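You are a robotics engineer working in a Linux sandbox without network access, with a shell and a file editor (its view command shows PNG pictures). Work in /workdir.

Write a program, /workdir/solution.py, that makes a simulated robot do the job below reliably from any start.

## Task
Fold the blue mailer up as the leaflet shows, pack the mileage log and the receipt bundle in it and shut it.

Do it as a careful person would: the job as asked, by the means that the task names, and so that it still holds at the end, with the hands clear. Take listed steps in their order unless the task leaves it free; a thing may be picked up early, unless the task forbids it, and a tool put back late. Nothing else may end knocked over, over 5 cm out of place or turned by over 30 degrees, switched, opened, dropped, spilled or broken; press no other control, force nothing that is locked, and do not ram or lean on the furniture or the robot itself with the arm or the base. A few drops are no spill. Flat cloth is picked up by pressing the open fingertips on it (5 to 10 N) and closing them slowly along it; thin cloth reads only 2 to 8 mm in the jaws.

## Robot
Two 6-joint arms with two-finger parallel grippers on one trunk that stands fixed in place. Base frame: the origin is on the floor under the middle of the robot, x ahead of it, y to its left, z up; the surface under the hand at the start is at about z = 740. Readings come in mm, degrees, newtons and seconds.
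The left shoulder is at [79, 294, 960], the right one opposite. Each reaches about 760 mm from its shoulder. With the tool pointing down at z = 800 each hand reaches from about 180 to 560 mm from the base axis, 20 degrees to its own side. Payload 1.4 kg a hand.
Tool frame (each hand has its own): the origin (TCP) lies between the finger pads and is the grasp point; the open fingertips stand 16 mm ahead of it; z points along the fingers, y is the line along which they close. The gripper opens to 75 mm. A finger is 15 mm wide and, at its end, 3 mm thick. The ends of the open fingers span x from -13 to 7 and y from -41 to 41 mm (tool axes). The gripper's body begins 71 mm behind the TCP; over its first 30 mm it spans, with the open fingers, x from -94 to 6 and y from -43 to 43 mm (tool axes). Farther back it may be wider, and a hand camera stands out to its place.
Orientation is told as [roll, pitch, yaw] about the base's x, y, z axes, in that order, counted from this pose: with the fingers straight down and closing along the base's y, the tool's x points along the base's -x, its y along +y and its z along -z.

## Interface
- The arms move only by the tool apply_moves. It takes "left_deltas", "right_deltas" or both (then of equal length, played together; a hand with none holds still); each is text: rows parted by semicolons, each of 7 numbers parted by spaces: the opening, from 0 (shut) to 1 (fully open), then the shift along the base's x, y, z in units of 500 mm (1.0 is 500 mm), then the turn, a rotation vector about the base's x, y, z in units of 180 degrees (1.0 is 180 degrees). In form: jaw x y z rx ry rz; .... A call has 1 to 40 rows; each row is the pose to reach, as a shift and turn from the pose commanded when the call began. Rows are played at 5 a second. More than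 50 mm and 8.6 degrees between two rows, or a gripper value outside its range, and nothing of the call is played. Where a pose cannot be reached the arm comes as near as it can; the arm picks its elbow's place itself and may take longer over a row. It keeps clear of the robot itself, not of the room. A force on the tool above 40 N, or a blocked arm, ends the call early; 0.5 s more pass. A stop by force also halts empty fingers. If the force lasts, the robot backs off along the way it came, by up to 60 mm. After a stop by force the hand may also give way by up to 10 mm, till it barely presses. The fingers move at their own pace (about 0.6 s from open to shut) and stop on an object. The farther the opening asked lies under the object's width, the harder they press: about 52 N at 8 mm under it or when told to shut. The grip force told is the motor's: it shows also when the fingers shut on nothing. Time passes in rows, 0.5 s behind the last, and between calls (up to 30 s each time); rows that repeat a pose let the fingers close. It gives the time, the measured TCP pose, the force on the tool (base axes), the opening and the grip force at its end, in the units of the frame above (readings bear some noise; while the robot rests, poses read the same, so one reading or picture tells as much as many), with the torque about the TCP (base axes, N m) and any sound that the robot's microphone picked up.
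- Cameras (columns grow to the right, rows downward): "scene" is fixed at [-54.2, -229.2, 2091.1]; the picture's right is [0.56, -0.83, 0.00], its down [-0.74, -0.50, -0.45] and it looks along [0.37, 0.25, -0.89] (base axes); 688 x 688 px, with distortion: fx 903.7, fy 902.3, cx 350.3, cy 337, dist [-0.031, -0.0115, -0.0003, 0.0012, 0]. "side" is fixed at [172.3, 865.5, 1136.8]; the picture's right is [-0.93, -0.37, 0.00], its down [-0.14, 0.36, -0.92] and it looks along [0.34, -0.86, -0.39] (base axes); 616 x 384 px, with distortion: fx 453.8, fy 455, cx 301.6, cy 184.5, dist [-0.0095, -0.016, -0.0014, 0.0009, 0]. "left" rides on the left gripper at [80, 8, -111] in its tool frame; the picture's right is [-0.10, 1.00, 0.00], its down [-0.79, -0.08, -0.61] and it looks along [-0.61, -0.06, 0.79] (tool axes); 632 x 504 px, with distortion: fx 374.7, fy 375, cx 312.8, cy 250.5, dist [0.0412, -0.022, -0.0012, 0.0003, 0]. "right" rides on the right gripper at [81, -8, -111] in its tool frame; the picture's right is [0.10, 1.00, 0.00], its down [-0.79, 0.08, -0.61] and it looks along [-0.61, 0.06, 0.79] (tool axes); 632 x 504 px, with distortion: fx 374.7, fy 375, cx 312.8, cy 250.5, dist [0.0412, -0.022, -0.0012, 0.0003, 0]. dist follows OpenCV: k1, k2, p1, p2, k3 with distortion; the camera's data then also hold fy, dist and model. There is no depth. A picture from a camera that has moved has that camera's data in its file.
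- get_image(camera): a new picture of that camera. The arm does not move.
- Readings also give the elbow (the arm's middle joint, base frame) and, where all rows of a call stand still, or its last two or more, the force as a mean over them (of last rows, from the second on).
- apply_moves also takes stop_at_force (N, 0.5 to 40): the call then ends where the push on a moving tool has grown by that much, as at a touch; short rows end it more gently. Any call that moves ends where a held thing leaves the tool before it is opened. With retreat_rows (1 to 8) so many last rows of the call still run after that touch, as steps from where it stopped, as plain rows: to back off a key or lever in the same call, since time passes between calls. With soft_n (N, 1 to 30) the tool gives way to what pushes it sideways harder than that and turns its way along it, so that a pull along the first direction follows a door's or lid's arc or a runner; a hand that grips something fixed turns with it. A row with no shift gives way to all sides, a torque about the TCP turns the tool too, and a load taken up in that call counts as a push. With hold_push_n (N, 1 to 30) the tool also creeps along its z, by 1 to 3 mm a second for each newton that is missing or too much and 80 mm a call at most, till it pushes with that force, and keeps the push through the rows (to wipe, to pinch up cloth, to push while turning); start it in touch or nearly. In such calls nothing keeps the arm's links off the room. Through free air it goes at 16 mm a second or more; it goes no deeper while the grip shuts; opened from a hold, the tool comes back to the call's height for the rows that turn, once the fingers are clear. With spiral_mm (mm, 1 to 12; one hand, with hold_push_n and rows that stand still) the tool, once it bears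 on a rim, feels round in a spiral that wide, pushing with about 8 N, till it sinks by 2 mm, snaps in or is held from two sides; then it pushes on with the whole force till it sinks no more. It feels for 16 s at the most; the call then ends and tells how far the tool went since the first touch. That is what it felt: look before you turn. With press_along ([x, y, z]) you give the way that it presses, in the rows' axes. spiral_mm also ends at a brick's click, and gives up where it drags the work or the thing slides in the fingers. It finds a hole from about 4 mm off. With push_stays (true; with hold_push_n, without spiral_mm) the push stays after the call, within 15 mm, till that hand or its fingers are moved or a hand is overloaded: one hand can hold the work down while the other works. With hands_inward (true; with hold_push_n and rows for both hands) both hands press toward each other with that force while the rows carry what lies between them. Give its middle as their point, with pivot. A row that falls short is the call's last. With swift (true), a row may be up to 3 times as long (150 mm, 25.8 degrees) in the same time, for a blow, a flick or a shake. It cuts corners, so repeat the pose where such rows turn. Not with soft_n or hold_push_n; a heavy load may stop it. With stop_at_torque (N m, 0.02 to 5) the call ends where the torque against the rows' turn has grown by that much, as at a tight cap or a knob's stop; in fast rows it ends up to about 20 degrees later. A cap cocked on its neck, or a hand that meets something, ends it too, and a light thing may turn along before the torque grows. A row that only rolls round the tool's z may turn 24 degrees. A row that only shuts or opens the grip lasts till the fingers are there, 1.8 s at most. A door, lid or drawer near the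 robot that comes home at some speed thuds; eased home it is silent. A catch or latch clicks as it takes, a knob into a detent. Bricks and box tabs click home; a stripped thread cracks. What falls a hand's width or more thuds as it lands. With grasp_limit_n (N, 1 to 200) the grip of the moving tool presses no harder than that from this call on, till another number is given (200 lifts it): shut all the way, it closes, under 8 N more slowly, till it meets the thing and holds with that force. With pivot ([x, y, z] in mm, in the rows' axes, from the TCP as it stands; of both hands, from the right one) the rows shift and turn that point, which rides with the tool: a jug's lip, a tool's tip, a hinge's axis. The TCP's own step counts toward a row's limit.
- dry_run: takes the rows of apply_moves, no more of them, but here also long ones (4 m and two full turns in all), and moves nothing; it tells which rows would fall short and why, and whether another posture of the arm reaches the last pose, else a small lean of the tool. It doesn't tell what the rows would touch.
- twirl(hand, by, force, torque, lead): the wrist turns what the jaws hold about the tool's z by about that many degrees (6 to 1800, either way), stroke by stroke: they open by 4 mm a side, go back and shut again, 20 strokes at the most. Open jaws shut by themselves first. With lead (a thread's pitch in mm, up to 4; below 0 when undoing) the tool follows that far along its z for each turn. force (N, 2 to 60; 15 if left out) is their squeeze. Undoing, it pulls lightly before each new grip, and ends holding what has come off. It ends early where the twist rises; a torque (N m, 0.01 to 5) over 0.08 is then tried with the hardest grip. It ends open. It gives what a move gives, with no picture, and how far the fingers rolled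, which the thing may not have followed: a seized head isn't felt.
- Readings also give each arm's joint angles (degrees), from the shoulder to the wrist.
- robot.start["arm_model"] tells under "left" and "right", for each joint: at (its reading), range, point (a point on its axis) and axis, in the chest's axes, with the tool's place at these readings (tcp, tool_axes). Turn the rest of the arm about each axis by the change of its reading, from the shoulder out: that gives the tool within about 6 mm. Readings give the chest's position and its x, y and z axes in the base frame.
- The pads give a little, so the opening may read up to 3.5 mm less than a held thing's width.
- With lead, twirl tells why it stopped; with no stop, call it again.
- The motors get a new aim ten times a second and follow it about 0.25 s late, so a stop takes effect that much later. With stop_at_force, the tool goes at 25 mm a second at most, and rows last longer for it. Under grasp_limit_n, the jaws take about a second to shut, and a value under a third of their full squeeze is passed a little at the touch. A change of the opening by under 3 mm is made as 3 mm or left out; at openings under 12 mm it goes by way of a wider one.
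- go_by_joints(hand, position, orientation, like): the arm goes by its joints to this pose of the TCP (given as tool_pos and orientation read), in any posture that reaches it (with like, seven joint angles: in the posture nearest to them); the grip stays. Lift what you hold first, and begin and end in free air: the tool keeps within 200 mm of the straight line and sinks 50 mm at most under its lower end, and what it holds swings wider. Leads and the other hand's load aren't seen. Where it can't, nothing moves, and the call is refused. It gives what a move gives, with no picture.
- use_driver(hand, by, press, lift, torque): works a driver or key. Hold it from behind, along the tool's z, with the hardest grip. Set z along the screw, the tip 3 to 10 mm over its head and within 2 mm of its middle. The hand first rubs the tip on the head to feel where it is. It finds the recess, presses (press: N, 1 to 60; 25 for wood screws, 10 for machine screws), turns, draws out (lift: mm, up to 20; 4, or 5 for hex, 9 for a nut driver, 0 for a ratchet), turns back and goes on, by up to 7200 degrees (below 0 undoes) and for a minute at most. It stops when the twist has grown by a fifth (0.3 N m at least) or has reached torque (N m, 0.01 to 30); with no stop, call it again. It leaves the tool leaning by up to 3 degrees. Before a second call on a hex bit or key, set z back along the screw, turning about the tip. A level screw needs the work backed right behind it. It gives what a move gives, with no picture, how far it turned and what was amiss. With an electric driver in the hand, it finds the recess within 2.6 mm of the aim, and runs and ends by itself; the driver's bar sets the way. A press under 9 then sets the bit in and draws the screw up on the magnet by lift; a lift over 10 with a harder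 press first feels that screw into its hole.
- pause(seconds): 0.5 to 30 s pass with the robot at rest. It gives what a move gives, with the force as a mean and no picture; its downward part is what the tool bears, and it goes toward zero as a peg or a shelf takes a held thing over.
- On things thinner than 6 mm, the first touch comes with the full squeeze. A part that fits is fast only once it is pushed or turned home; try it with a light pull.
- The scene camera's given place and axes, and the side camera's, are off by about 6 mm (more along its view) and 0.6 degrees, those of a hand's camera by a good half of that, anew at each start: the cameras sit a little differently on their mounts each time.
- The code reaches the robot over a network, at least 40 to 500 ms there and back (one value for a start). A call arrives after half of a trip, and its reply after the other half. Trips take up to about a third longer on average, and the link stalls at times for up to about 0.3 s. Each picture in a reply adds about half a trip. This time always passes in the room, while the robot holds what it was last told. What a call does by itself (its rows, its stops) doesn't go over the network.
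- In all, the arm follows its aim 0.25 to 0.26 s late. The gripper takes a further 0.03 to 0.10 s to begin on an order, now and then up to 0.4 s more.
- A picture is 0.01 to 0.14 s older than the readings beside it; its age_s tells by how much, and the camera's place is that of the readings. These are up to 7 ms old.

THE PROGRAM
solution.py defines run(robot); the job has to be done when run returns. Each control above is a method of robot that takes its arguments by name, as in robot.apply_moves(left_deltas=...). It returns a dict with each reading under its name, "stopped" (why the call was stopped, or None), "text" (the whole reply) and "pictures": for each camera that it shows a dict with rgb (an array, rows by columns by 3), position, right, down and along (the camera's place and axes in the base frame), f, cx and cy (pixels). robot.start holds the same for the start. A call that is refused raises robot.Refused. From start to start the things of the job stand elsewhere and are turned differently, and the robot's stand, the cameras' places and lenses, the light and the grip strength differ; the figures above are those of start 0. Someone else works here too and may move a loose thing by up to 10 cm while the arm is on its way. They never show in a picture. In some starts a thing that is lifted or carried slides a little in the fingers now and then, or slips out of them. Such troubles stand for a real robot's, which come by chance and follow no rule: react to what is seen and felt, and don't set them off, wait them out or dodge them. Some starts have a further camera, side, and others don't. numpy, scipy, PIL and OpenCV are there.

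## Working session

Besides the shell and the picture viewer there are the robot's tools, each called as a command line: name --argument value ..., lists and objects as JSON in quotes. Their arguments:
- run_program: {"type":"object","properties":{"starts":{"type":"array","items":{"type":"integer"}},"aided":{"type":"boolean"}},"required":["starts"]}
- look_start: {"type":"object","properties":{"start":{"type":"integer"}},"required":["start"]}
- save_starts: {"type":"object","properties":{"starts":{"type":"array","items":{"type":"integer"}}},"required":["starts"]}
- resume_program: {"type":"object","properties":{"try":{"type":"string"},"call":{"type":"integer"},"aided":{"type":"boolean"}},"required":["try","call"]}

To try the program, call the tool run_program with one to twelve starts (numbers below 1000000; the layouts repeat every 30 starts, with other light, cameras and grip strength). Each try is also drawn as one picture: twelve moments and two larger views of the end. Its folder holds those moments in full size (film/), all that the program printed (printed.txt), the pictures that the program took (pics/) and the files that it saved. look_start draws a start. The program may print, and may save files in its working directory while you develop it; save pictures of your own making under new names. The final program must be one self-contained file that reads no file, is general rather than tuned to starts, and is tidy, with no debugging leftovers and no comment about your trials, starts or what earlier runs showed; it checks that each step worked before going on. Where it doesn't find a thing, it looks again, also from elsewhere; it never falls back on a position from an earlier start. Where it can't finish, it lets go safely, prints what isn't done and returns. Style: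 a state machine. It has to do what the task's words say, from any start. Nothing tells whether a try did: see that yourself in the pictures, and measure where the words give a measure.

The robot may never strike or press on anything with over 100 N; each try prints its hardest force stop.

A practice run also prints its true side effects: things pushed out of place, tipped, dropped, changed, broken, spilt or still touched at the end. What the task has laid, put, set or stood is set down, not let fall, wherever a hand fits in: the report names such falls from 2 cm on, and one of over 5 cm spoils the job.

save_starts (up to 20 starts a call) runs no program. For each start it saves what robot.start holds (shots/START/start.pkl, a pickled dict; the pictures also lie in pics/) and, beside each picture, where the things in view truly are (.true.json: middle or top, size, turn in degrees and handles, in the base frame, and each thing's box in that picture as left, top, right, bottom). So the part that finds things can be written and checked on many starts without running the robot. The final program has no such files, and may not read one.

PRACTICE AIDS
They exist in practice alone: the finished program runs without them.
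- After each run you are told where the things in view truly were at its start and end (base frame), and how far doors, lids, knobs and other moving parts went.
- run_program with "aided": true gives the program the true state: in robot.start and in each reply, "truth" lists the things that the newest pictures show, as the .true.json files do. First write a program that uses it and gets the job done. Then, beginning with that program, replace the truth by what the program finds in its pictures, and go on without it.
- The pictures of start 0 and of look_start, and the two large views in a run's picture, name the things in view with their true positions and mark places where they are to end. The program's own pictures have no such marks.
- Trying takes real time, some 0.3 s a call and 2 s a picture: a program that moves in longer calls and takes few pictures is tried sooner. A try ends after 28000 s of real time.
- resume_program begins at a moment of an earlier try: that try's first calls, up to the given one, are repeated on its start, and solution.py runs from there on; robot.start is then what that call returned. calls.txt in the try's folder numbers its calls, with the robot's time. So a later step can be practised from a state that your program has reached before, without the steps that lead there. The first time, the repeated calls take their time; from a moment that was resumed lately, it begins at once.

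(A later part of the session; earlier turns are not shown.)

run_program --starts '[55,56,57,58,59,60,61,62,63,64,65,66]' --aided true

```text
start 55: the program ran to its end; ended at 733 s after 361 calls; force stops 0; side effects: none; picture: runs/152_start55/film.png
truly, at the start (base frame, mm): blue mailer middle [244.0, 129.0, 741.0], turned -89.0 degrees; mileage log middle [391.0, -274.0, 752.0], turned 5.0 degrees; blue mailer inside top [248.0, 129.0, 743.0], turned -89.0 degrees; receipt bundle middle [393.0, -374.0, 752.0], turned -4.0 degrees; blue mailer back wall middle [318.0, 130.0, 741.0], turned to -0.0 degrees (shut 90.0, open 0.0); blue mailer lid middle [391.0, 131.0, 741.0], turned to -0.0 degrees (shut 90.0, open 0.0); blue mailer right back ear middle [318.0, 30.0, 741.0], turned to 0.0 degrees (shut 90.0, open 0.0); blue mailer right lid wing middle [392.0, 40.0, 741.0], turned to 0.0 degrees (shut 90.0, open 0.0); blue mailer left back ear middle [315.0, 230.0, 741.0], turned to 0.0 degrees (shut 90.0, open 0.0); blue mailer right outer wall middle [246.0, 18.0, 741.0], turned to -0.0 degrees (shut 90.0, open 0.0); blue mailer left lid wing middle [389.0, 223.0, 741.0], turned to 0.0 degrees (shut 90.0, open 0.0); blue mailer tuck flap middle [459.0, 133.0, 741.0], turned to -0.0 degrees (shut 90.0, open 0.0); blue mailer right wall top middle [247.0, -13.0, 741.0], turned to -0.0 degrees (shut 90.0, open 0.0); blue mailer left outer wall middle [242.0, 240.0, 741.0], turned to -0.0 degrees (shut 90.0, open 0.0); blue mailer front wall middle [171.0, 127.0, 741.0], turned to 0.0 degrees (shut 90.0, open 0.0); blue mailer right front ear middle [174.0, 28.0, 741.0], turned to -0.0 degrees (shut 90.0, open 0.0)
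truly, at the end (base frame, mm): blue mailer middle [420.0, 138.0, 741.0], turned -81.0 degrees; mileage log middle [429.0, 140.0, 751.0], turned 100.0 degrees; blue mailer inside top [424.0, 139.0, 743.0], turned -81.0 degrees; receipt bundle middle [422.0, 141.0, 767.0], turned 99.0 degrees; records tray middle [392.0, -324.0, 745.0], turned 1.0 degrees; blue mailer left wall top middle [407.0, 217.0, 796.0], turned to 93.3 degrees (shut 90.0, open 0.0); blue mailer left front ear middle [381.0, 213.0, 768.0], turned to 89.4 degrees (shut 90.0, open 0.0); blue mailer left outer wall middle [407.0, 221.0, 769.0], turned to 89.5 degrees (shut 90.0, open 0.0); blue mailer left inner wall middle [408.0, 213.0, 769.0], turned to 85.9 degrees (shut 90.0, open 0.0); blue mailer left lid wing middle [410.0, 210.0, 775.0], turned to 89.3 degrees (shut 90.0, open 0.0); blue mailer left back ear middle [433.0, 221.0, 767.0], turned to 89.4 degrees (shut 90.0, open 0.0); blue mailer lid middle [420.0, 138.0, 794.0], turned to 91.5 degrees (shut 90.0, open 0.0); blue mailer front wall middle [373.0, 131.0, 769.0], turned to 89.1 degrees (shut 90.0, open 0.0); blue mailer tuck flap middle [376.0, 131.0, 768.0], turned to 88.0 degrees (shut 90.0, open 0.0); blue mailer back wall middle [465.0, 145.0, 769.0], turned to 91.4 degrees (shut 90.0, open 0.0); blue mailer right wall top middle [432.0, 59.0, 797.0], turned to 90.0 degrees (shut 90.0, open 0.0)
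truly, parts that move: blue mailer back wall turns from 90 (shut) to 0 (open) degrees: -0 at the start, -0.4 to 152.5 on the way, 91.4 at the end; blue mailer lid turns from 90 (shut) to 0 (open) degrees: -0 at the start, -2.3 to 91.5 on the way, 91.5 at the end; blue mailer right back ear turns from 90 (shut) to 0 (open) degrees: 0 at the start, -55.7 to 155.1 on the way, 89.4 at the end; blue mailer right lid wing turns from 90 (shut) to 0 (open) degrees: 0 at the start, 0 to 157.3 on the way, 91.8 at the end; blue mailer left back ear turns from 90 (shut) to 0 (open) degrees: 0 at the start, -55.8 to 155.6 on the way, 89.4 at the end; blue mailer right outer wall turns from 90 (shut) to 0 (open) degrees: -0 at the start, -1.1 to 90 on the way, 89.5 at the end; blue mailer left lid wing turns from 90 (shut) to 0 (open) degrees: 0 at the start, 0 to 158.3 on the way, 89.3 at the end; blue mailer tuck flap turns from 90 (shut) to 0 (open) degrees: -0 at the start, -0 to 121.8 on the way, 88 at the end

start 56: the program ran to its end; ended at 741 s after 368 calls; force stops 0; side effects: none; picture: runs/152_start56/film.png
truly, at the start (base frame, mm): blue mailer middle [305.0, 40.0, 741.0], turned -84.0 degrees; mileage log middle [389.0, -369.0, 752.0], turned -180.0 degrees; blue mailer inside top [309.0, 41.0, 743.0], turned -84.0 degrees; receipt bundle middle [396.0, -269.0, 752.0], turned 171.0 degrees; records tray middle [392.0, -319.0, 745.0], turned 176.0 degrees; blue mailer right inner wall middle [323.0, -131.0, 741.0], turned to -0.0 degrees (shut 90.0, open 0.0); blue mailer right wall top middle [320.0, -101.0, 741.0], turned to -0.0 degrees (shut 90.0, open 0.0); blue mailer left inner wall middle [286.0, 211.0, 741.0], turned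 to -0.0 degrees (shut 90.0, open 0.0); blue mailer right outer wall middle [317.0, -70.0, 741.0], turned to -0.0 degrees (shut 90.0, open 0.0); blue mailer right front ear middle [244.0, -67.0, 741.0], turned to -0.0 degrees (shut 90.0, open 0.0); blue mailer left wall top middle [290.0, 181.0, 741.0], turned to -0.0 degrees (shut 90.0, open 0.0); blue mailer right back ear middle [388.0, -51.0, 741.0], turned to 0.0 degrees (shut 90.0, open 0.0); blue mailer left back ear middle [366.0, 147.0, 741.0], turned to 0.0 degrees (shut 90.0, open 0.0); blue mailer left lid wing middle [441.0, 147.0, 741.0], turned to 0.0 degrees (shut 90.0, open 0.0); blue mailer left outer wall middle [293.0, 150.0, 741.0], turned to -0.0 degrees (shut 90.0, open 0.0); blue mailer right lid wing middle [460.0, -35.0, 741.0], turned to 0.0 degrees (shut 90.0, open 0.0)
truly, at the end (base frame, mm): blue mailer middle [397.0, 137.0, 741.0], turned -79.0 degrees; mileage log middle [408.0, 138.0, 751.0], turned -79.0 degrees; blue mailer inside top [400.0, 138.0, 743.0], turned -79.0 degrees; receipt bundle middle [408.0, 140.0, 767.0], turned -85.0 degrees; records tray middle [392.0, -319.0, 745.0], turned 176.0 degrees; blue mailer left wall top middle [382.0, 216.0, 796.0], turned to 92.6 degrees (shut 90.0, open 0.0); blue mailer left front ear middle [355.0, 211.0, 768.0], turned to 89.4 degrees (shut 90.0, open 0.0); blue mailer left outer wall middle [381.0, 220.0, 769.0], turned to 89.5 degrees (shut 90.0, open 0.0); blue mailer left inner wall middle [383.0, 213.0, 770.0], turned to 86.7 degrees (shut 90.0, open 0.0); blue mailer left lid wing middle [385.0, 207.0, 775.0], turned to 94.2 degrees (shut 90.0, open 0.0); blue mailer left back ear middle [407.0, 221.0, 767.0], turned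 to 89.4 degrees (shut 90.0, open 0.0); blue mailer lid middle [397.0, 137.0, 794.0], turned to 91.5 degrees (shut 90.0, open 0.0); blue mailer front wall middle [350.0, 129.0, 769.0], turned to 89.1 degrees (shut 90.0, open 0.0); blue mailer tuck flap middle [353.0, 129.0, 768.0], turned to 88.0 degrees (shut 90.0, open 0.0); blue mailer back wall middle [442.0, 146.0, 769.0], turned to 91.4 degrees (shut 90.0, open 0.0); blue mailer right wall top middle [411.0, 59.0, 796.0], turned to 94.7 degrees (shut 90.0, open 0.0)
truly, parts that move: blue mailer right inner wall turns from 90 (shut) to 0 (open) degrees: -0 at the start, -0 to 110 on the way, 84.5 at the end; blue mailer right wall top turns from 90 (shut) to 0 (open) degrees: -0 at the start, -0 to 98.9 on the way, 94.7 at the end; blue mailer left inner wall turns from 90 (shut) to 0 (open) degrees: -0 at the start, -0.1 to 108.1 on the way, 86.7 at the end; blue mailer right outer wall turns from 90 (shut) to 0 (open) degrees: -0 at the start, -2.3 to 90 on the way, 89.5 at the end; blue mailer right front ear turns from 90 (shut) to 0 (open) degrees: -0 at the start, -0 to 156.5 on the way, 89.4 at the end; blue mailer left wall top turns from 90 (shut) to 0 (open) degrees: -0 at the start, -0.2 to 99.3 on the way, 92.6 at the end; blue mailer right back ear turns from 90 (shut) to 0 (open) degrees: 0 at the start, -43.9 to 152.8 on the way, 89.4 at the end; blue mailer left back ear turns from 90 (shut) to 0 (open) degrees: 0 at the start, -43.9 to 149.8 on the way, 89.4 at the end

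start 57: the program ran to its end; ended at 814 s after 368 calls; force stops 0; side effects: none; picture: runs/152_start57/film.png
truly, at the start (base frame, mm): blue mailer middle [377.0, 93.0, 741.0], turned -98.0 degrees; mileage log middle [536.0, -284.0, 752.0], turned -127.0 degrees; blue mailer inside top [381.0, 93.0, 743.0], turned -98.0 degrees; receipt bundle middle [461.0, -219.0, 752.0], turned -136.0 degrees; blue mailer front wall middle [304.0, 103.0, 741.0], turned to 0.0 degrees (shut 90.0, open 0.0); blue mailer right front ear middle [292.0, 4.0, 741.0], turned to -0.0 degrees (shut 90.0, open 0.0); blue mailer right outer wall middle [362.0, -17.0, 741.0], turned to -0.0 degrees (shut 90.0, open 0.0); blue mailer right wall top middle [358.0, -47.0, 741.0], turned to -0.0 degrees (shut 90.0, open 0.0); blue mailer left front ear middle [319.0, 202.0, 741.0], turned to -0.0 degrees (shut 90.0, open 0.0); blue mailer right inner wall middle [354.0, -77.0, 741.0], turned to -0.0 degrees (shut 90.0, open 0.0); blue mailer back wall middle [451.0, 83.0, 741.0], turned to -0.0 degrees (shut 90.0, open 0.0); blue mailer right back ear middle [436.0, -15.0, 741.0], turned to 0.0 degrees (shut 90.0, open 0.0); blue mailer left outer wall middle [392.0, 203.0, 741.0], turned to -0.0 degrees (shut 90.0, open 0.0); blue mailer left wall top middle [396.0, 234.0, 741.0], turned to -0.0 degrees (shut 90.0, open 0.0); blue mailer left back ear middle [462.0, 183.0, 741.0], turned to 0.0 degrees (shut 90.0, open 0.0); blue mailer left inner wall middle [400.0, 264.0, 741.0], turned to -0.0 degrees (shut 90.0, open 0.0)
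truly, at the end (base frame, mm): blue mailer middle [393.0, 130.0, 741.0], turned -80.0 degrees; mileage log middle [402.0, 132.0, 751.0], turned -78.0 degrees; blue mailer inside top [397.0, 131.0, 743.0], turned -80.0 degrees; receipt bundle middle [398.0, 135.0, 767.0], turned -79.0 degrees; blue mailer left wall top middle [379.0, 209.0, 796.0], turned to 90.7 degrees (shut 90.0, open 0.0); blue mailer left front ear middle [352.0, 204.0, 768.0], turned to 89.4 degrees (shut 90.0, open 0.0); blue mailer left outer wall middle [378.0, 212.0, 769.0], turned to 89.5 degrees (shut 90.0, open 0.0); blue mailer left inner wall middle [379.0, 205.0, 770.0], turned to 88.5 degrees (shut 90.0, open 0.0); blue mailer left lid wing middle [382.0, 200.0, 775.0], turned to 91.9 degrees (shut 90.0, open 0.0); blue mailer left back ear middle [404.0, 213.0, 767.0], turned to 89.4 degrees (shut 90.0, open 0.0); blue mailer lid middle [393.0, 130.0, 794.0], turned to 91.5 degrees (shut 90.0, open 0.0); records tray middle [499.0, -251.0, 745.0], turned -131.0 degrees; blue mailer front wall middle [347.0, 122.0, 769.0], turned to 89.1 degrees (shut 90.0, open 0.0); blue mailer tuck flap middle [350.0, 122.0, 768.0], turned to 88.0 degrees (shut 90.0, open 0.0); blue mailer back wall middle [438.0, 138.0, 769.0], turned to 91.4 degrees (shut 90.0, open 0.0); blue mailer right wall top middle [407.0, 51.0, 796.0], turned to 94.3 degrees (shut 90.0, open 0.0)
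truly, parts that move: blue mailer front wall turns from 90 (shut) to 0 (open) degrees: 0 at the start, -2.5 to 102 on the way, 89.1 at the end; blue mailer right front ear turns from 90 (shut) to 0 (open) degrees: -0 at the start, -0 to 159 on the way, 89.4 at the end; blue mailer right outer wall turns from 90 (shut) to 0 (open) degrees: -0 at the start, -2.2 to 90.4 on the way, 89.5 at the end; blue mailer right wall top turns from 90 (shut) to 0 (open) degrees: -0 at the start, -0 to 99.3 on the way, 94.3 at the end; blue mailer left front ear turns from 90 (shut) to 0 (open) degrees: -0 at the start, -0 to 158.6 on the way, 89.4 at the end; blue mailer right inner wall turns from 90 (shut) to 0 (open) degrees: -0 at the start, -0.1 to 111 on the way, 85 at the end; blue mailer back wall turns from 90 (shut) to 0 (open) degrees: -0 at the start, -0.4 to 151.9 on the way, 91.4 at the end; blue mailer right back ear turns from 90 (shut) to 0 (open) degrees: 0 at the start, -49 to 150.6 on the way, 89.4 at the end

start 58: the program ran to its end; ended at 791 s after 371 calls; force stops 0; side effects: none; picture: runs/152_start58/film.png
truly, at the start (base frame, mm): blue mailer middle [360.0, 185.0, 741.0], turned -76.0 degrees; mileage log middle [507.0, -163.0, 752.0], turned 8.0 degrees; blue mailer inside top [363.0, 186.0, 743.0], turned -76.0 degrees; receipt bundle middle [514.0, -263.0, 752.0], turned -1.0 degrees; blue mailer front wall middle [288.0, 167.0, 741.0], turned to 0.0 degrees (shut 90.0, open 0.0); blue mailer back wall middle [431.0, 203.0, 741.0], turned to -0.0 degrees (shut 90.0, open 0.0); blue mailer left outer wall middle [332.0, 292.0, 741.0], turned to -0.0 degrees (shut 90.0, open 0.0); blue mailer left front ear middle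 [265.0, 264.0, 741.0], turned to -0.0 degrees (shut 90.0, open 0.0); blue mailer left back ear middle [405.0, 299.0, 741.0], turned to 0.0 degrees (shut 90.0, open 0.0); blue mailer left wall top middle [325.0, 322.0, 741.0], turned to -0.0 degrees (shut 90.0, open 0.0); blue mailer right outer wall middle [387.0, 77.0, 741.0], turned to -0.0 degrees (shut 90.0, open 0.0); blue mailer right front ear middle [314.0, 70.0, 741.0], turned to -0.0 degrees (shut 90.0, open 0.0); blue mailer right back ear middle [454.0, 105.0, 741.0], turned to 0.0 degrees (shut 90.0, open 0.0); blue mailer left inner wall middle [318.0, 351.0, 741.0], turned to -0.0 degrees (shut 90.0, open 0.0); blue mailer right wall top middle [394.0, 47.0, 741.0], turned to -0.0 degrees (shut 90.0, open 0.0); blue mailer lid middle [502.0, 220.0, 741.0], turned to -0.0 degrees (shut 90.0, open 0.0)
truly, at the end (base frame, mm): blue mailer middle [365.0, 143.0, 741.0], turned -76.0 degrees; mileage log middle [375.0, 142.0, 751.0], turned 103.0 degrees; blue mailer inside top [369.0, 144.0, 743.0], turned -76.0 degrees; receipt bundle middle [371.0, 139.0, 767.0], turned 104.0 degrees; blue mailer left wall top middle [345.0, 221.0, 796.0], turned to 92.8 degrees (shut 90.0, open 0.0); blue mailer left outer wall middle [345.0, 224.0, 769.0], turned to 89.5 degrees (shut 90.0, open 0.0); blue mailer left front ear middle [319.0, 214.0, 768.0], turned to 89.4 degrees (shut 90.0, open 0.0); blue mailer left inner wall middle [346.0, 217.0, 769.0], turned to 86.4 degrees (shut 90.0, open 0.0); blue mailer left lid wing middle [349.0, 213.0, 775.0], turned to 91.1 degrees (shut 90.0, open 0.0); blue mailer left back ear middle [371.0, 227.0, 767.0], turned to 89.4 degrees (shut 90.0, open 0.0); blue mailer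 lid middle [365.0, 143.0, 794.0], turned to 91.5 degrees (shut 90.0, open 0.0); blue mailer front wall middle [319.0, 132.0, 769.0], turned to 89.1 degrees (shut 90.0, open 0.0); blue mailer tuck flap middle [322.0, 133.0, 768.0], turned to 88.1 degrees (shut 90.0, open 0.0); blue mailer back wall middle [409.0, 154.0, 769.0], turned to 91.4 degrees (shut 90.0, open 0.0); records tray middle [511.0, -213.0, 745.0], turned 4.0 degrees; blue mailer right wall top middle [384.0, 65.0, 796.0], turned to 94.7 degrees (shut 90.0, open 0.0)
truly, parts that move: blue mailer front wall turns from 90 (shut) to 0 (open) degrees: 0 at the start, 0 to 101.1 on the way, 89.1 at the end; blue mailer back wall turns from 90 (shut) to 0 (open) degrees: -0 at the start, -0.2 to 153.8 on the way, 91.4 at the end; blue mailer left outer wall turns from 90 (shut) to 0 (open) degrees: -0 at the start, -3.3 to 90.5 on the way, 89.5 at the end; blue mailer left front ear turns from 90 (shut) to 0 (open) degrees: -0 at the start, -0 to 157.2 on the way, 89.4 at the end; blue mailer left back ear turns from 90 (shut) to 0 (open) degrees: 0 at the start, -56.2 to 151.6 on the way, 89.4 at the end; blue mailer left wall top turns from 90 (shut) to 0 (open) degrees: -0 at the start, -0.5 to 99.2 on the way, 92.8 at the end; blue mailer right outer wall turns from 90 (shut) to 0 (open) degrees: -0 at the start, -2.2 to 90 on the way, 89.5 at the end; blue mailer right front ear turns from 90 (shut) to 0 (open) degrees: -0 at the start, -0 to 160.4 on the way, 89.4 at the end

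start 59: the program ran to its end; ended at 889 s after 393 calls; force stops 0; side effects: none; picture: runs/152_start59/film.png
truly, at the start (base frame, mm): blue mailer middle [325.0, 24.0, 741.0], turned -96.0 degrees; mileage log middle [409.0, -328.0, 752.0], turned -48.0 degrees; blue mailer inside top [329.0, 23.0, 743.0], turned -96.0 degrees; receipt bundle middle [331.0, -390.0, 752.0], turned -57.0 degrees; blue mailer front wall middle [251.0, 32.0, 741.0], turned to 0.0 degrees (shut 90.0, open 0.0); blue mailer right inner wall middle [306.0, -147.0, 741.0], turned to -0.0 degrees (shut 90.0, open 0.0); blue mailer right front ear middle [242.0, -68.0, 741.0], turned to -0.0 degrees (shut 90.0, open 0.0); records tray middle [370.0, -359.0, 745.0], turned -52.0 degrees; blue mailer right outer wall middle [312.0, -87.0, 741.0], turned to -0.0 degrees (shut 90.0, open 0.0); blue mailer right wall top middle [309.0, -117.0, 741.0], turned to -0.0 degrees (shut 90.0, open 0.0); blue mailer left front ear middle [264.0, 131.0, 741.0], turned to -0.0 degrees (shut 90.0, open 0.0); blue mailer back wall middle [398.0, 15.0, 741.0], turned to -0.0 degrees (shut 90.0, open 0.0); blue mailer left outer wall middle [337.0, 134.0, 741.0], turned to -0.0 degrees (shut 90.0, open 0.0); blue mailer right back ear middle [386.0, -84.0, 741.0], turned to 0.0 degrees (shut 90.0, open 0.0); blue mailer left wall top middle [340.0, 165.0, 741.0], turned to -0.0 degrees (shut 90.0, open 0.0); blue mailer left back ear middle [408.0, 115.0, 741.0], turned to 0.0 degrees (shut 90.0, open 0.0)
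truly, at the end (base frame, mm): blue mailer middle [301.0, 131.0, 741.0], turned -61.0 degrees; mileage log middle [312.0, 131.0, 751.0], turned 119.0 degrees; blue mailer inside top [304.0, 133.0, 743.0], turned -61.0 degrees; receipt bundle middle [306.0, 131.0, 767.0], turned 118.0 degrees; records tray middle [370.0, -359.0, 745.0], turned -52.0 degrees; blue mailer left wall top middle [262.0, 201.0, 796.0], turned to 92.6 degrees (shut 90.0, open 0.0); blue mailer left outer wall middle [260.0, 204.0, 769.0], turned to 89.5 degrees (shut 90.0, open 0.0); blue mailer left lid wing middle [267.0, 194.0, 775.0], turned to 91.8 degrees (shut 90.0, open 0.0); blue mailer left inner wall middle [264.0, 198.0, 770.0], turned to 86.7 degrees (shut 90.0, open 0.0); blue mailer lid middle [301.0, 131.0, 794.0], turned to 91.5 degrees (shut 90.0, open 0.0); blue mailer back wall middle [341.0, 153.0, 769.0], turned to 91.4 degrees (shut 90.0, open 0.0); blue mailer tuck flap middle [262.0, 110.0, 768.0], turned to 88.0 degrees (shut 90.0, open 0.0); blue mailer front wall middle [259.0, 108.0, 769.0], turned to 89.1 degrees (shut 90.0, open 0.0); blue mailer right wall top middle [339.0, 61.0, 796.0], turned to 94.6 degrees (shut 90.0, open 0.0); blue mailer right lid wing middle [336.0, 69.0, 775.0], turned to 91.2 degrees (shut 90.0, open 0.0); blue mailer right back ear middle [362.0, 73.0, 767.0], turned to 89.4 degrees (shut 90.0, open 0.0)
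truly, parts that move: blue mailer front wall turns from 90 (shut) to 0 (open) degrees: 0 at the start, -0.8 to 96.4 on the way, 89.1 at the end; blue mailer right inner wall turns from 90 (shut) to 0 (open) degrees: -0 at the start, -0.7 to 110.6 on the way, 84.6 at the end; blue mailer right front ear turns from 90 (shut) to 0 (open) degrees: -0 at the start, -0 to 165.4 on the way, 89.4 at the end; blue mailer right outer wall turns from 90 (shut) to 0 (open) degrees: -0 at the start, -0.4 to 90.5 on the way, 89.5 at the end; blue mailer right wall top turns from 90 (shut) to 0 (open) degrees: -0 at the start, -0 to 99.2 on the way, 94.6 at the end; blue mailer left front ear turns from 90 (shut) to 0 (open) degrees: -0 at the start, -1 to 158 on the way, 89.4 at the end; blue mailer back wall turns from 90 (shut) to 0 (open) degrees: -0 at the start, -0.7 to 158.5 on the way, 91.4 at the end; blue mailer left outer wall turns from 90 (shut) to 0 (open) degrees: -0 at the start, -2.4 to 90.4 on the way, 89.5 at the end

start 60: the program ran to its end; ended at 790 s after 377 calls; force stops 0; side effects: none; picture: runs/152_start60/film.png
truly, at the start (base frame, mm): blue mailer middle [359.0, 213.0, 741.0], turned -68.0 degrees; mileage log middle [499.0, -200.0, 752.0], turned -160.0 degrees; blue mailer inside top [362.0, 215.0, 743.0], turned -68.0 degrees; receipt bundle middle [471.0, -105.0, 752.0], turned -169.0 degrees; blue mailer front wall middle [291.0, 185.0, 741.0], turned to 0.0 degrees (shut 90.0, open 0.0); blue mailer right outer wall middle [401.0, 111.0, 741.0], turned to -0.0 degrees (shut 90.0, open 0.0); blue mailer back wall middle [427.0, 242.0, 741.0], turned to -0.0 degrees (shut 90.0, open 0.0); blue mailer right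 front ear middle [330.0, 93.0, 741.0], turned to -0.0 degrees (shut 90.0, open 0.0); blue mailer right back ear middle [464.0, 149.0, 741.0], turned to 0.0 degrees (shut 90.0, open 0.0); blue mailer right wall top middle [413.0, 82.0, 741.0], turned to -0.0 degrees (shut 90.0, open 0.0); blue mailer left outer wall middle [317.0, 316.0, 741.0], turned to -0.0 degrees (shut 90.0, open 0.0); blue mailer left front ear middle [254.0, 278.0, 741.0], turned to -0.0 degrees (shut 90.0, open 0.0); blue mailer left back ear middle [388.0, 333.0, 741.0], turned to 0.0 degrees (shut 90.0, open 0.0); blue mailer right inner wall middle [424.0, 54.0, 741.0], turned to -0.0 degrees (shut 90.0, open 0.0); blue mailer lid middle [494.0, 269.0, 741.0], turned to -0.0 degrees (shut 90.0, open 0.0); blue mailer left wall top middle [305.0, 345.0, 741.0], turned to -0.0 degrees (shut 90.0, open 0.0)
truly, at the end (base frame, mm): blue mailer middle [387.0, 138.0, 741.0], turned -80.0 degrees; mileage log middle [399.0, 134.0, 751.0], turned -79.0 degrees; blue mailer inside top [391.0, 138.0, 743.0], turned -80.0 degrees; receipt bundle middle [393.0, 136.0, 767.0], turned -75.0 degrees; blue mailer left wall top middle [373.0, 217.0, 796.0], turned to 90.6 degrees (shut 90.0, open 0.0); blue mailer left front ear middle [346.0, 212.0, 768.0], turned to 89.4 degrees (shut 90.0, open 0.0); blue mailer left outer wall middle [372.0, 220.0, 769.0], turned to 89.5 degrees (shut 90.0, open 0.0); blue mailer left inner wall middle [374.0, 213.0, 770.0], turned to 88.7 degrees (shut 90.0, open 0.0); blue mailer left lid wing middle [376.0, 208.0, 775.0], turned to 93.4 degrees (shut 90.0, open 0.0); blue mailer left back ear middle [398.0, 221.0, 767.0], turned to 89.4 degrees (shut 90.0, open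 0.0); blue mailer lid middle [387.0, 138.0, 794.0], turned to 91.5 degrees (shut 90.0, open 0.0); blue mailer front wall middle [341.0, 129.0, 769.0], turned to 89.1 degrees (shut 90.0, open 0.0); blue mailer tuck flap middle [344.0, 130.0, 768.0], turned to 88.0 degrees (shut 90.0, open 0.0); blue mailer back wall middle [432.0, 146.0, 769.0], turned to 91.4 degrees (shut 90.0, open 0.0); records tray middle [485.0, -152.0, 745.0], turned -164.0 degrees; blue mailer right lid wing middle [401.0, 69.0, 775.0], turned to 94.7 degrees (shut 90.0, open 0.0)
truly, parts that move: blue mailer front wall turns from 90 (shut) to 0 (open) degrees: 0 at the start, 0 to 101.6 on the way, 89.1 at the end; blue mailer right outer wall turns from 90 (shut) to 0 (open) degrees: -0 at the start, -1.3 to 89.9 on the way, 89.5 at the end; blue mailer back wall turns from 90 (shut) to 0 (open) degrees: -0 at the start, -0.4 to 155.9 on the way, 91.4 at the end; blue mailer right front ear turns from 90 (shut) to 0 (open) degrees: -0 at the start, -0 to 158.2 on the way, 89.4 at the end; blue mailer right back ear turns from 90 (shut) to 0 (open) degrees: 0 at the start, -66.4 to 156 on the way, 89.4 at the end; blue mailer right wall top turns from 90 (shut) to 0 (open) degrees: -0 at the start, -0 to 98.6 on the way, 94.8 at the end; blue mailer left outer wall turns from 90 (shut) to 0 (open) degrees: -0 at the start, -3 to 90.4 on the way, 89.5 at the end; blue mailer left front ear turns from 90 (shut) to 0 (open) degrees: -0 at the start, -0 to 157.4 on the way, 89.4 at the end

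start 61: the program ran to its end; ended at 860 s after 431 calls; force stops 0; side effects: none; picture: runs/152_start61/film.png
truly, at the start (base frame, mm): blue mailer middle [263.0, 173.0, 741.0], turned -101.0 degrees; mileage log middle [350.0, -213.0, 752.0], turned -119.0 degrees; blue mailer inside top [267.0, 173.0, 743.0], turned -101.0 degrees; receipt bundle middle [266.0, -159.0, 752.0], turned -128.0 degrees; records tray middle [308.0, -186.0, 745.0], turned -123.0 degrees; blue mailer right inner wall middle [230.0, 5.0, 741.0], turned to -0.0 degrees (shut 90.0, open 0.0); blue mailer right back ear middle [315.0, 61.0, 741.0], turned to 0.0 degrees (shut 90.0, open 0.0); blue mailer right wall top middle [235.0, 34.0, 741.0], turned to -0.0 degrees (shut 90.0, open 0.0); blue mailer right lid wing middle [389.0, 55.0, 741.0], turned to 0.0 degrees (shut 90.0, open 0.0); blue mailer right outer wall middle [242.0, 65.0, 741.0], turned to -0.0 degrees (shut 90.0, open 0.0); blue mailer back wall middle [336.0, 159.0, 741.0], turned to -0.0 degrees (shut 90.0, open 0.0); blue mailer front wall middle [191.0, 188.0, 741.0], turned to 0.0 degrees (shut 90.0, open 0.0); blue mailer lid middle [407.0, 145.0, 741.0], turned to -0.0 degrees (shut 90.0, open 0.0); blue mailer left back ear middle [354.0, 257.0, 741.0], turned to 0.0 degrees (shut 90.0, open 0.0); blue mailer left outer wall middle [285.0, 282.0, 741.0], turned to -0.0 degrees (shut 90.0, open 0.0); blue mailer right front ear middle [173.0, 90.0, 741.0], turned to -0.0 degrees (shut 90.0, open 0.0)
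truly, at the end (base frame, mm): blue mailer left wall top middle [357.0, 210.0, 796.0], turned to 92.3 degrees (shut 90.0, open 0.0); blue mailer left outer wall middle [356.0, 214.0, 769.0], turned to 89.5 degrees (shut 90.0, open 0.0); blue mailer left lid wing middle [360.0, 201.0, 775.0], turned to 95.2 degrees (shut 90.0, open 0.0); records tray middle [308.0, -186.0, 745.0], turned -123.0 degrees; blue mailer lid middle [371.0, 132.0, 794.0], turned to 91.5 degrees (shut 90.0, open 0.0); blue mailer front wall middle [325.0, 123.0, 769.0], turned to 89.1 degrees (shut 90.0, open 0.0); blue mailer tuck flap middle [328.0, 124.0, 768.0], turned to 88.0 degrees (shut 90.0, open 0.0); blue mailer back wall middle [416.0, 140.0, 769.0], turned to 91.4 degrees (shut 90.0, open 0.0); blue mailer right lid wing middle [385.0, 63.0, 775.0], turned to 95.1 degrees (shut 90.0, open 0.0); blue mailer right wall top middle [386.0, 53.0, 796.0], turned to 94.7 degrees (shut 90.0, open 0.0); mailer leaflet middle [643.0, 269.0, 873.0], turned -73.0 degrees; blue mailer right inner wall middle [385.0, 56.0, 769.0], turned to 84.6 degrees (shut 90.0, open 0.0); blue mailer right outer wall middle [386.0, 49.0, 769.0], turned to 89.5 degrees (shut 90.0, open 0.0)
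truly, parts that move: blue mailer right inner wall turns from 90 (shut) to 0 (open) degrees: -0 at the start, -0.2 to 110.1 on the way, 84.6 at the end; blue mailer right back ear turns from 90 (shut) to 0 (open) degrees: 0 at the start, -58.5 to 156.1 on the way, 89.4 at the end; blue mailer right wall top turns from 90 (shut) to 0 (open) degrees: -0 at the start, -0 to 98.6 on the way, 94.7 at the end; blue mailer right lid wing turns from 90 (shut) to 0 (open) degrees: 0 at the start, 0 to 159.2 on the way, 95.1 at the end; blue mailer right outer wall turns from 90 (shut) to 0 (open) degrees: -0 at the start, -2.2 to 90 on the way, 89.5 at the end; blue mailer back wall turns from 90 (shut) to 0 (open) degrees: -0 at the start, -0.2 to 153.6 on the way, 91.4 at the end; blue mailer front wall turns from 90 (shut) to 0 (open) degrees: 0 at the start, -0.1 to 103.7 on the way, 89.1 at the end; blue mailer lid turns from 90 (shut) to 0 (open) degrees: -0 at the start, -2.3 to 91.5 on the way, 91.5 at the end

start 62: the program ran to its end; ended at 1092 s after 512 calls; force stops 0; side effects: none; picture: runs/152_start62/film.png
truly, at the start (base frame, mm): blue mailer middle [271.0, 93.0, 741.0], turned -75.0 degrees; mileage log middle [469.0, -384.0, 752.0], turned -115.0 degrees; blue mailer inside top [275.0, 94.0, 743.0], turned -75.0 degrees; receipt bundle middle [381.0, -336.0, 752.0], turned -124.0 degrees; blue mailer left inner wall middle [226.0, 259.0, 741.0], turned to -0.0 degrees (shut 90.0, open 0.0); blue mailer left wall top middle [234.0, 230.0, 741.0], turned to -0.0 degrees (shut 90.0, open 0.0); blue mailer left back ear middle [315.0, 208.0, 741.0], turned to 0.0 degrees (shut 90.0, open 0.0); blue mailer left lid wing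 middle [389.0, 220.0, 741.0], turned to 0.0 degrees (shut 90.0, open 0.0); blue mailer left outer wall middle [242.0, 200.0, 741.0], turned to -0.0 degrees (shut 90.0, open 0.0); blue mailer left front ear middle [175.0, 170.0, 741.0], turned to -0.0 degrees (shut 90.0, open 0.0); records tray middle [425.0, -360.0, 745.0], turned -119.0 degrees; blue mailer back wall middle [343.0, 112.0, 741.0], turned to -0.0 degrees (shut 90.0, open 0.0); blue mailer lid middle [413.0, 131.0, 741.0], turned to -0.0 degrees (shut 90.0, open 0.0); blue mailer tuck flap middle [479.0, 149.0, 741.0], turned to -0.0 degrees (shut 90.0, open 0.0); blue mailer front wall middle [200.0, 74.0, 741.0], turned to 0.0 degrees (shut 90.0, open 0.0); blue mailer right lid wing middle [437.0, 43.0, 741.0], turned to 0.0 degrees (shut 90.0, open 0.0)
truly, at the end (base frame, mm): blue mailer middle [282.0, 293.0, 741.0], turned -117.0 degrees; mileage log middle [289.0, 270.0, 751.0], turned 65.0 degrees; blue mailer inside top [285.0, 291.0, 743.0], turned -117.0 degrees; receipt bundle middle [289.0, 269.0, 767.0], turned -114.0 degrees; blue mailer left lid wing middle [333.0, 346.0, 839.0], turned to 93.1 degrees (shut 90.0, open 0.0); blue mailer tuck flap middle [293.0, 287.0, 884.0], turned to 86.7 degrees (shut 90.0, open 0.0); blue mailer left wall top middle [318.0, 364.0, 796.0], turned to 90.6 degrees (shut 90.0, open 0.0); blue mailer lid middle [318.0, 274.0, 841.0], turned to 5.3 degrees (shut 90.0, open 0.0); blue mailer left outer wall middle [319.0, 367.0, 769.0], turned to 89.5 degrees (shut 90.0, open 0.0); blue mailer left inner wall middle [316.0, 361.0, 770.0], turned to 88.7 degrees (shut 90.0, open 0.0); blue mailer front wall middle [240.0, 314.0, 769.0], turned to 89.5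 degrees (shut 90.0, open 0.0); blue mailer right lid wing middle [269.0, 219.0, 839.0], turned to 91.6 degrees (shut 90.0, open 0.0); blue mailer back wall middle [323.0, 272.0, 769.0], turned to 90.8 degrees (shut 90.0, open 0.0); blue mailer right wall top middle [246.0, 221.0, 796.0], turned to 93.7 degrees (shut 90.0, open 0.0); records tray middle [425.0, -360.0, 745.0], turned -119.0 degrees; blue mailer right inner wall middle [248.0, 224.0, 769.0], turned to 85.6 degrees (shut 90.0, open 0.0)
truly, parts that move: blue mailer left inner wall turns from 90 (shut) to 0 (open) degrees: -0 at the start, -0.1 to 111.4 on the way, 88.7 at the end; blue mailer left wall top turns from 90 (shut) to 0 (open) degrees: -0 at the start, -2.4 to 99.1 on the way, 90.6 at the end; blue mailer left back ear turns from 90 (shut) to 0 (open) degrees: 0 at the start, -62 to 154.9 on the way, 89.4 at the end; blue mailer left lid wing turns from 90 (shut) to 0 (open) degrees: 0 at the start, -1.2 to 162.2 on the way, 93.1 at the end; blue mailer left outer wall turns from 90 (shut) to 0 (open) degrees: -0 at the start, -3.3 to 90.5 on the way, 89.5 at the end; blue mailer left front ear turns from 90 (shut) to 0 (open) degrees: -0 at the start, -0 to 158.8 on the way, 89.4 at the end; blue mailer back wall turns from 90 (shut) to 0 (open) degrees: -0 at the start, -0.2 to 155.3 on the way, 90.8 at the end; blue mailer lid turns from 90 (shut) to 0 (open) degrees: -0 at the start, -3 to 16.6 on the way, 5.3 at the end

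start 63: the program ran to its end; ended at 765 s after 363 calls; force stops 0; side effects: none; picture: runs/152_start63/film.png
truly, at the start (base frame, mm): blue mailer middle [390.0, 187.0, 741.0], turned -76.0 degrees; mileage log middle [455.0, -292.0, 752.0], turned -152.0 degrees; blue mailer inside top [394.0, 188.0, 743.0], turned -76.0 degrees; receipt bundle middle [415.0, -201.0, 752.0], turned -161.0 degrees; blue mailer front wall middle [318.0, 169.0, 741.0], turned to 0.0 degrees (shut 90.0, open 0.0); blue mailer right front ear middle [344.0, 72.0, 741.0], turned to -0.0 degrees (shut 90.0, open 0.0); blue mailer right outer wall middle [417.0, 79.0, 741.0], turned to -0.0 degrees (shut 90.0, open 0.0); blue mailer back wall middle [462.0, 205.0, 741.0], turned to -0.0 degrees (shut 90.0, open 0.0); blue mailer left front ear middle [295.0, 266.0, 741.0], turned to -0.0 degrees (shut 90.0, open 0.0); blue mailer right wall top middle [424.0, 49.0, 741.0], turned to -0.0 degrees (shut 90.0, open 0.0); blue mailer left outer wall middle [363.0, 295.0, 741.0], turned to -0.0 degrees (shut 90.0, open 0.0); blue mailer right back ear middle [484.0, 108.0, 741.0], turned to 0.0 degrees (shut 90.0, open 0.0); blue mailer right inner wall middle [432.0, 20.0, 741.0], turned to -0.0 degrees (shut 90.0, open 0.0); blue mailer left back ear middle [436.0, 301.0, 741.0], turned to 0.0 degrees (shut 90.0, open 0.0); blue mailer left wall top middle [356.0, 324.0, 741.0], turned to -0.0 degrees (shut 90.0, open 0.0); blue mailer lid middle [532.0, 222.0, 741.0], turned to -0.0 degrees (shut 90.0, open 0.0)
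truly, at the end (base frame, mm): blue mailer middle [386.0, 139.0, 741.0], turned -80.0 degrees; mileage log middle [393.0, 134.0, 751.0], turned -79.0 degrees; blue mailer inside top [390.0, 140.0, 743.0], turned -80.0 degrees; receipt bundle middle [397.0, 142.0, 767.0], turned -89.0 degrees; blue mailer left wall top middle [372.0, 218.0, 796.0], turned to 91.9 degrees (shut 90.0, open 0.0); blue mailer left front ear middle [346.0, 213.0, 768.0], turned to 89.4 degrees (shut 90.0, open 0.0); blue mailer left outer wall middle [372.0, 221.0, 769.0], turned to 89.5 degrees (shut 90.0, open 0.0); blue mailer left inner wall middle [373.0, 214.0, 770.0], turned to 87.3 degrees (shut 90.0, open 0.0); blue mailer left lid wing middle [375.0, 209.0, 775.0], turned to 95.3 degrees (shut 90.0, open 0.0); blue mailer left back ear middle [398.0, 222.0, 767.0], turned to 89.4 degrees (shut 90.0, open 0.0); records tray middle [435.0, -247.0, 745.0], turned -156.0 degrees; blue mailer lid middle [386.0, 139.0, 794.0], turned to 91.5 degrees (shut 90.0, open 0.0); blue mailer front wall middle [340.0, 131.0, 769.0], turned to 89.1 degrees (shut 90.0, open 0.0); blue mailer tuck flap middle [343.0, 132.0, 768.0], turned to 88.0 degrees (shut 90.0, open 0.0); blue mailer back wall middle [431.0, 147.0, 769.0], turned to 91.4 degrees (shut 90.0, open 0.0); blue mailer right wall top middle [400.0, 60.0, 796.0], turned to 94.5 degrees (shut 90.0, open 0.0)
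truly, parts that move: blue mailer front wall turns from 90 (shut) to 0 (open) degrees: 0 at the start, 0 to 101.9 on the way, 89.1 at the end; blue mailer right front ear turns from 90 (shut) to 0 (open) degrees: -0 at the start, -0 to 161.5 on the way, 89.4 at the end; blue mailer right outer wall turns from 90 (shut) to 0 (open) degrees: -0 at the start, -1 to 90.4 on the way, 89.5 at the end; blue mailer back wall turns from 90 (shut) to 0 (open) degrees: -0 at the start, -0.1 to 155.9 on the way, 91.4 at the end; blue mailer left front ear turns from 90 (shut) to 0 (open) degrees: -0 at the start, -0 to 157.4 on the way, 89.4 at the end; blue mailer right wall top turns from 90 (shut) to 0 (open) degrees: -0 at the start, -0 to 99.3 on the way, 94.5 at the end; blue mailer left outer wall turns from 90 (shut) to 0 (open) degrees: -0 at the start, -3 to 90.5 on the way, 89.5 at the end; blue mailer right back ear turns from 90 (shut) to 0 (open) degrees: 0 at the start, -64.2 to 150.5 on the way, 89.4 at the end

start 64: the program ran to its end; ended at 221 s after 110 calls; force stops 1, the hardest at 40 N; side effects: records box right inner is still touched; picture: runs/152_start64/film.png
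truly, at the start (base frame, mm): blue mailer middle [269.0, 81.0, 741.0], turned -62.0 degrees; mileage log middle [377.0, -315.0, 752.0], turned 174.0 degrees; blue mailer inside top [272.0, 83.0, 743.0], turned -62.0 degrees; receipt bundle middle [394.0, -216.0, 752.0], turned 165.0 degrees; records tray middle [385.0, -266.0, 745.0], turned 170.0 degrees; blue mailer front wall middle [204.0, 46.0, 741.0], turned to 0.0 degrees (shut 90.0, open 0.0); blue mailer back wall middle [334.0, 117.0, 741.0], turned to -0.0 degrees (shut 90.0, open 0.0); blue mailer right inner wall middle [351.0, -70.0, 741.0], turned to -0.0 degrees (shut 90.0, open 0.0); blue mailer right outer wall middle [322.0, -16.0, 741.0], turned to -0.0 degrees (shut 90.0, open 0.0); blue mailer left outer wall middle [216.0, 179.0, 741.0], turned to -0.0 degrees (shut 90.0, open 0.0); blue mailer right front ear middle [253.0, -41.0, 741.0], turned to -0.0 degrees (shut 90.0, open 0.0); blue mailer left front ear middle [158.0, 135.0, 741.0], turned to -0.0 degrees (shut 90.0, open 0.0); blue mailer right back ear middle [380.0, 28.0, 741.0], turned to 0.0 degrees (shut 90.0, open 0.0); blue mailer left back ear middle [285.0, 204.0, 741.0], turned to 0.0 degrees (shut 90.0, open 0.0); blue mailer right wall top middle [336.0, -43.0, 741.0], turned to -0.0 degrees (shut 90.0, open 0.0); blue mailer left wall top middle [202.0, 206.0, 741.0], turned to -0.0 degrees (shut 90.0, open 0.0)
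truly, at the end (base frame, mm): blue mailer middle [292.0, 289.0, 786.0], turned -121.0 degrees; mileage log middle [377.0, -315.0, 752.0], turned 174.0 degrees; blue mailer inside top [296.0, 287.0, 787.0], turned -121.0 degrees; receipt bundle middle [394.0, -216.0, 752.0], turned 165.0 degrees; blue mailer left front ear middle [281.0, 411.0, 767.0], turned to 0.1 degrees (shut 90.0, open 0.0); blue mailer front wall middle [230.0, 328.0, 790.0], turned to 0.7 degrees (shut 90.0, open 0.0); blue mailer left outer wall middle [348.0, 382.0, 761.0], turned to 1.2 degrees (shut 90.0, open 0.0); blue mailer left wall top middle [364.0, 408.0, 754.0], turned to 0.6 degrees (shut 90.0, open 0.0); blue mailer left inner wall middle [379.0, 433.0, 748.0], turned to 0.6 degrees (shut 90.0, open 0.0); blue mailer right front ear middle [181.0, 244.0, 813.0], turned to 1.0 degrees (shut 90.0, open 0.0); blue mailer left back ear middle [404.0, 335.0, 760.0], turned to 0.1 degrees (shut 90.0, open 0.0); blue mailer back wall middle [356.0, 251.0, 783.0], turned to 1.5 degrees (shut 90.0, open 0.0); blue mailer right outer wall middle [237.0, 197.0, 813.0], turned to 2.8 degrees (shut 90.0, open 0.0); blue mailer right wall top middle [222.0, 172.0, 822.0], turned to 1.3 degrees (shut 90.0, open 0.0); records tray middle [385.0, -266.0, 745.0], turned 170.0 degrees; blue mailer right back ear middle [304.0, 168.0, 806.0], turned to 0.1 degrees (shut 90.0, open 0.0)
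truly, parts that move: blue mailer front wall turns from 90 (shut) to 0 (open) degrees: 0 at the start, -0.5 to 0.8 on the way, 0.7 at the end; blue mailer back wall turns from 90 (shut) to 0 (open) degrees: -0 at the start, -0 to 1.6 on the way, 1.5 at the end; blue mailer right inner wall turns from 90 (shut) to 0 (open) degrees: -0 at the start, -0 to 1 on the way, 1 at the end; blue mailer right outer wall turns from 90 (shut) to 0 (open) degrees: -0 at the start, -0 to 2.9 on the way, 2.8 at the end; blue mailer left outer wall turns from 90 (shut) to 0 (open) degrees: -0 at the start, -1.6 to 1.2 on the way, 1.2 at the end; blue mailer right front ear turns from 90 (shut) to 0 (open) degrees: -0 at the start, -0 to 1 on the way, 1 at the end; blue mailer left front ear turns from 90 (shut) to 0 (open) degrees: -0 at the start, -0 to 0.1 on the way, 0.1 at the end; blue mailer right back ear turns from 90 (shut) to 0 (open) degrees: 0 at the start, 0 to 0.1 on the way, 0.1 at the end

start 65: the program ran to its end; ended at 1030 s after 520 calls; force stops 0; side effects: none; picture: runs/152_start65/film.png
truly, at the start (base frame, mm): blue mailer middle [296.0, 148.0, 741.0], turned -56.0 degrees; mileage log middle [379.0, -169.0, 752.0], turned -4.0 degrees; blue mailer inside top [300.0, 150.0, 743.0], turned -56.0 degrees; receipt bundle middle [365.0, -268.0, 752.0], turned -13.0 degrees; blue mailer right outer wall middle [359.0, 57.0, 741.0], turned to -0.0 degrees (shut 90.0, open 0.0); blue mailer right front ear middle [293.0, 25.0, 741.0], turned to -0.0 degrees (shut 90.0, open 0.0); blue mailer front wall middle [236.0, 107.0, 741.0], turned to 0.0 degrees (shut 90.0, open 0.0); blue mailer right wall top middle [377.0, 31.0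, 741.0], turned to -0.0 degrees (shut 90.0, open 0.0); blue mailer right back ear middle [413.0, 107.0, 741.0], turned to 0.0 degrees (shut 90.0, open 0.0); blue mailer back wall middle [358.0, 190.0, 741.0], turned to -0.0 degrees (shut 90.0, open 0.0); blue mailer right inner wall middle [394.0, 7.0, 741.0], turned to -0.0 degrees (shut 90.0, open 0.0); blue mailer right lid wing middle [469.0, 155.0, 741.0], turned to 0.0 degrees (shut 90.0, open 0.0); blue mailer left outer wall middle [234.0, 240.0, 741.0], turned to -0.0 degrees (shut 90.0, open 0.0); blue mailer left front ear middle [180.0, 190.0, 741.0], turned to -0.0 degrees (shut 90.0, open 0.0); blue mailer lid middle [417.0, 231.0, 741.0], turned to -0.0 degrees (shut 90.0, open 0.0); blue mailer left back ear middle [300.0, 272.0, 741.0], turned to 0.0 degrees (shut 90.0, open 0.0)
truly, at the end (base frame, mm): blue mailer middle [263.0, 126.0, 741.0], turned -80.0 degrees; mileage log middle [282.0, 119.0, 751.0], turned 100.0 degrees; blue mailer inside top [267.0, 127.0, 743.0], turned -80.0 degrees; receipt bundle middle [282.0, 120.0, 767.0], turned 100.0 degrees; blue mailer left lid wing middle [274.0, 201.0, 841.0], turned to 90.5 degrees (shut 90.0, open 0.0); blue mailer left wall top middle [249.0, 205.0, 796.0], turned to 92.8 degrees (shut 90.0, open 0.0); blue mailer left outer wall middle [248.0, 208.0, 769.0], turned to 89.5 degrees (shut 90.0, open 0.0); blue mailer left inner wall middle [249.0, 201.0, 769.0], turned to 86.4 degrees (shut 90.0, open 0.0); blue mailer left front ear middle [222.0, 200.0, 768.0], turned to 89.4 degrees (shut 90.0, open 0.0); blue mailer tuck flap middle [281.0, 129.0, 887.0], turned to 84.9 degrees (shut 90.0, open 0.0); blue mailer lid middle [306.0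, 134.0, 841.0], turned to 1.3 degrees (shut 90.0, open 0.0); records tray middle [372.0, -219.0, 745.0], turned -8.0 degrees; blue mailer back wall middle [308.0, 134.0, 769.0], turned to 90.8 degrees (shut 90.0, open 0.0); blue mailer front wall middle [217.0, 118.0, 769.0], turned to 89.6 degrees (shut 90.0, open 0.0); blue mailer right lid wing middle [299.0, 60.0, 841.0], turned to 92.7 degrees (shut 90.0, open 0.0); blue mailer right wall top middle [277.0, 47.0, 796.0], turned to 94.1 degrees (shut 90.0, open 0.0)
truly, parts that move: blue mailer right outer wall turns from 90 (shut) to 0 (open) degrees: -0 at the start, -1.4 to 90.4 on the way, 89.5 at the end; blue mailer right front ear turns from 90 (shut) to 0 (open) degrees: -0 at the start, -0 to 158 on the way, 89.4 at the end; blue mailer front wall turns from 90 (shut) to 0 (open) degrees: 0 at the start, 0 to 101.3 on the way, 89.6 at the end; blue mailer right wall top turns from 90 (shut) to 0 (open) degrees: -0 at the start, -0 to 99.4 on the way, 94.1 at the end; blue mailer right back ear turns from 90 (shut) to 0 (open) degrees: 0 at the start, -64.7 to 152.3 on the way, 89.4 at the end; blue mailer back wall turns from 90 (shut) to 0 (open) degrees: -0 at the start, -0.5 to 156 on the way, 90.8 at the end; blue mailer right inner wall turns from 90 (shut) to 0 (open) degrees: -0 at the start, -0 to 109.7 on the way, 85.1 at the end; blue mailer right lid wing turns from 90 (shut) to 0 (open) degrees: 0 at the start, 0 to 157.5 on the way, 92.7 at the end

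start 66: the program ran to its end; ended at 1055 s after 482 calls; force stops 0; side effects: none; picture: runs/152_start66/film.png
truly, at the start (base frame, mm): blue mailer middle [276.0, 176.0, 741.0], turned -83.0 degrees; mileage log middle [407.0, -218.0, 752.0], turned 10.0 degrees; blue mailer inside top [280.0, 177.0, 743.0], turned -83.0 degrees; receipt bundle middle [417.0, -318.0, 752.0], turned 1.0 degrees; blue mailer back wall middle [349.0, 186.0, 741.0], turned to -0.0 degrees (shut 90.0, open 0.0); blue mailer lid middle [421.0, 195.0, 741.0], turned to -0.0 degrees (shut 90.0, open 0.0); blue mailer right back ear middle [360.0, 86.0, 741.0], turned to 0.0 degrees (shut 90.0, open 0.0); blue mailer right lid wing middle [433.0, 104.0, 741.0], turned to 0.0 degrees (shut 90.0, open 0.0); blue mailer left back ear middle [335.0, 285.0, 741.0], turned to 0.0 degrees (shut 90.0, open 0.0); blue mailer right outer wall middle [290.0, 66.0, 741.0], turned to -0.0 degrees (shut 90.0, open 0.0); blue mailer left lid wing middle [410.0, 286.0, 741.0], turned to 0.0 degrees (shut 90.0, open 0.0); blue mailer tuck flap middle [489.0, 203.0, 741.0], turned to -0.0 degrees (shut 90.0, open 0.0); blue mailer right wall top middle [294.0, 36.0, 741.0], turned to -0.0 degrees (shut 90.0, open 0.0); blue mailer left outer wall middle [262.0, 287.0, 741.0], turned to -0.0 degrees (shut 90.0, open 0.0); blue mailer front wall middle [203.0, 167.0, 741.0], turned to 0.0 degrees (shut 90.0, open 0.0); blue mailer right front ear middle [217.0, 68.0, 741.0], turned to -0.0 degrees (shut 90.0, open 0.0)
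truly, at the end (base frame, mm): blue mailer middle [279.0, 226.0, 741.0], turned -95.0 degrees; mileage log middle [292.0, 221.0, 751.0], turned 87.0 degrees; receipt bundle middle [293.0, 219.0, 767.0], turned 86.0 degrees; blue mailer left lid wing middle [306.0, 294.0, 839.0], turned to 95.6 degrees (shut 90.0, open 0.0); blue mailer left wall top middle [286.0, 306.0, 797.0], turned to 74.7 degrees (shut 90.0, open 0.0); blue mailer tuck flap middle [290.0, 225.0, 884.0], turned to 85.8 degrees (shut 90.0, open 0.0); blue mailer left outer wall middle [286.0, 309.0, 769.0], turned to 89.7 degrees (shut 90.0, open 0.0); blue mailer left inner wall middle [286.0, 302.0, 772.0], turned to 104.3 degrees (shut 90.0, open 0.0); blue mailer lid middle [319.0, 222.0, 841.0], turned to 6.5 degrees (shut 90.0, open 0.0); blue mailer front wall middle [232.0, 230.0, 769.0], turned to 90.1 degrees (shut 90.0, open 0.0); blue mailer back wall middle [325.0, 222.0, 769.0], turned to 90.2 degrees (shut 90.0, open 0.0); records tray middle [412.0, -268.0, 745.0], turned 6.0 degrees; blue mailer right lid wing middle [293.0, 152.0, 839.0], turned to 89.3 degrees (shut 90.0, open 0.0); blue mailer right wall top middle [271.0, 146.0, 796.0], turned to 92.5 degrees (shut 90.0, open 0.0); blue mailer right inner wall middle [272.0, 150.0, 770.0], turned to 86.7 degrees (shut 90.0, open 0.0); blue mailer right outer wall middle [271.0, 143.0, 769.0], turned to 89.5 degrees (shut 90.0, open 0.0)
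truly, parts that move: blue mailer back wall turns from 90 (shut) to 0 (open) degrees: -0 at the start, -0.2 to 153.5 on the way, 90.2 at the end; blue mailer lid turns from 90 (shut) to 0 (open) degrees: -0 at the start, -2.3 to 20 on the way, 6.5 at the end; blue mailer right back ear turns from 90 (shut) to 0 (open) degrees: 0 at the start, -53.9 to 157.7 on the way, 89.4 at the end; blue mailer right lid wing turns from 90 (shut) to 0 (open) degrees: 0 at the start, -1.3 to 151 on the way, 89.3 at the end; blue mailer left back ear turns from 90 (shut) to 0 (open) degrees: 0 at the start, -53.9 to 152.1 on the way, 89.4 at the end; blue mailer right outer wall turns from 90 (shut) to 0 (open) degrees: -0 at the start, -0.2 to 90.5 on the way, 89.5 at the end; blue mailer left lid wing turns from 90 (shut) to 0 (open) degrees: 0 at the start, 0 to 162.2 on the way, 95.6 at the end; blue mailer tuck flap turns from 90 (shut) to 0 (open) degrees: -0 at the start, -0 to 145.8 on the way, 85.8 at the end
```

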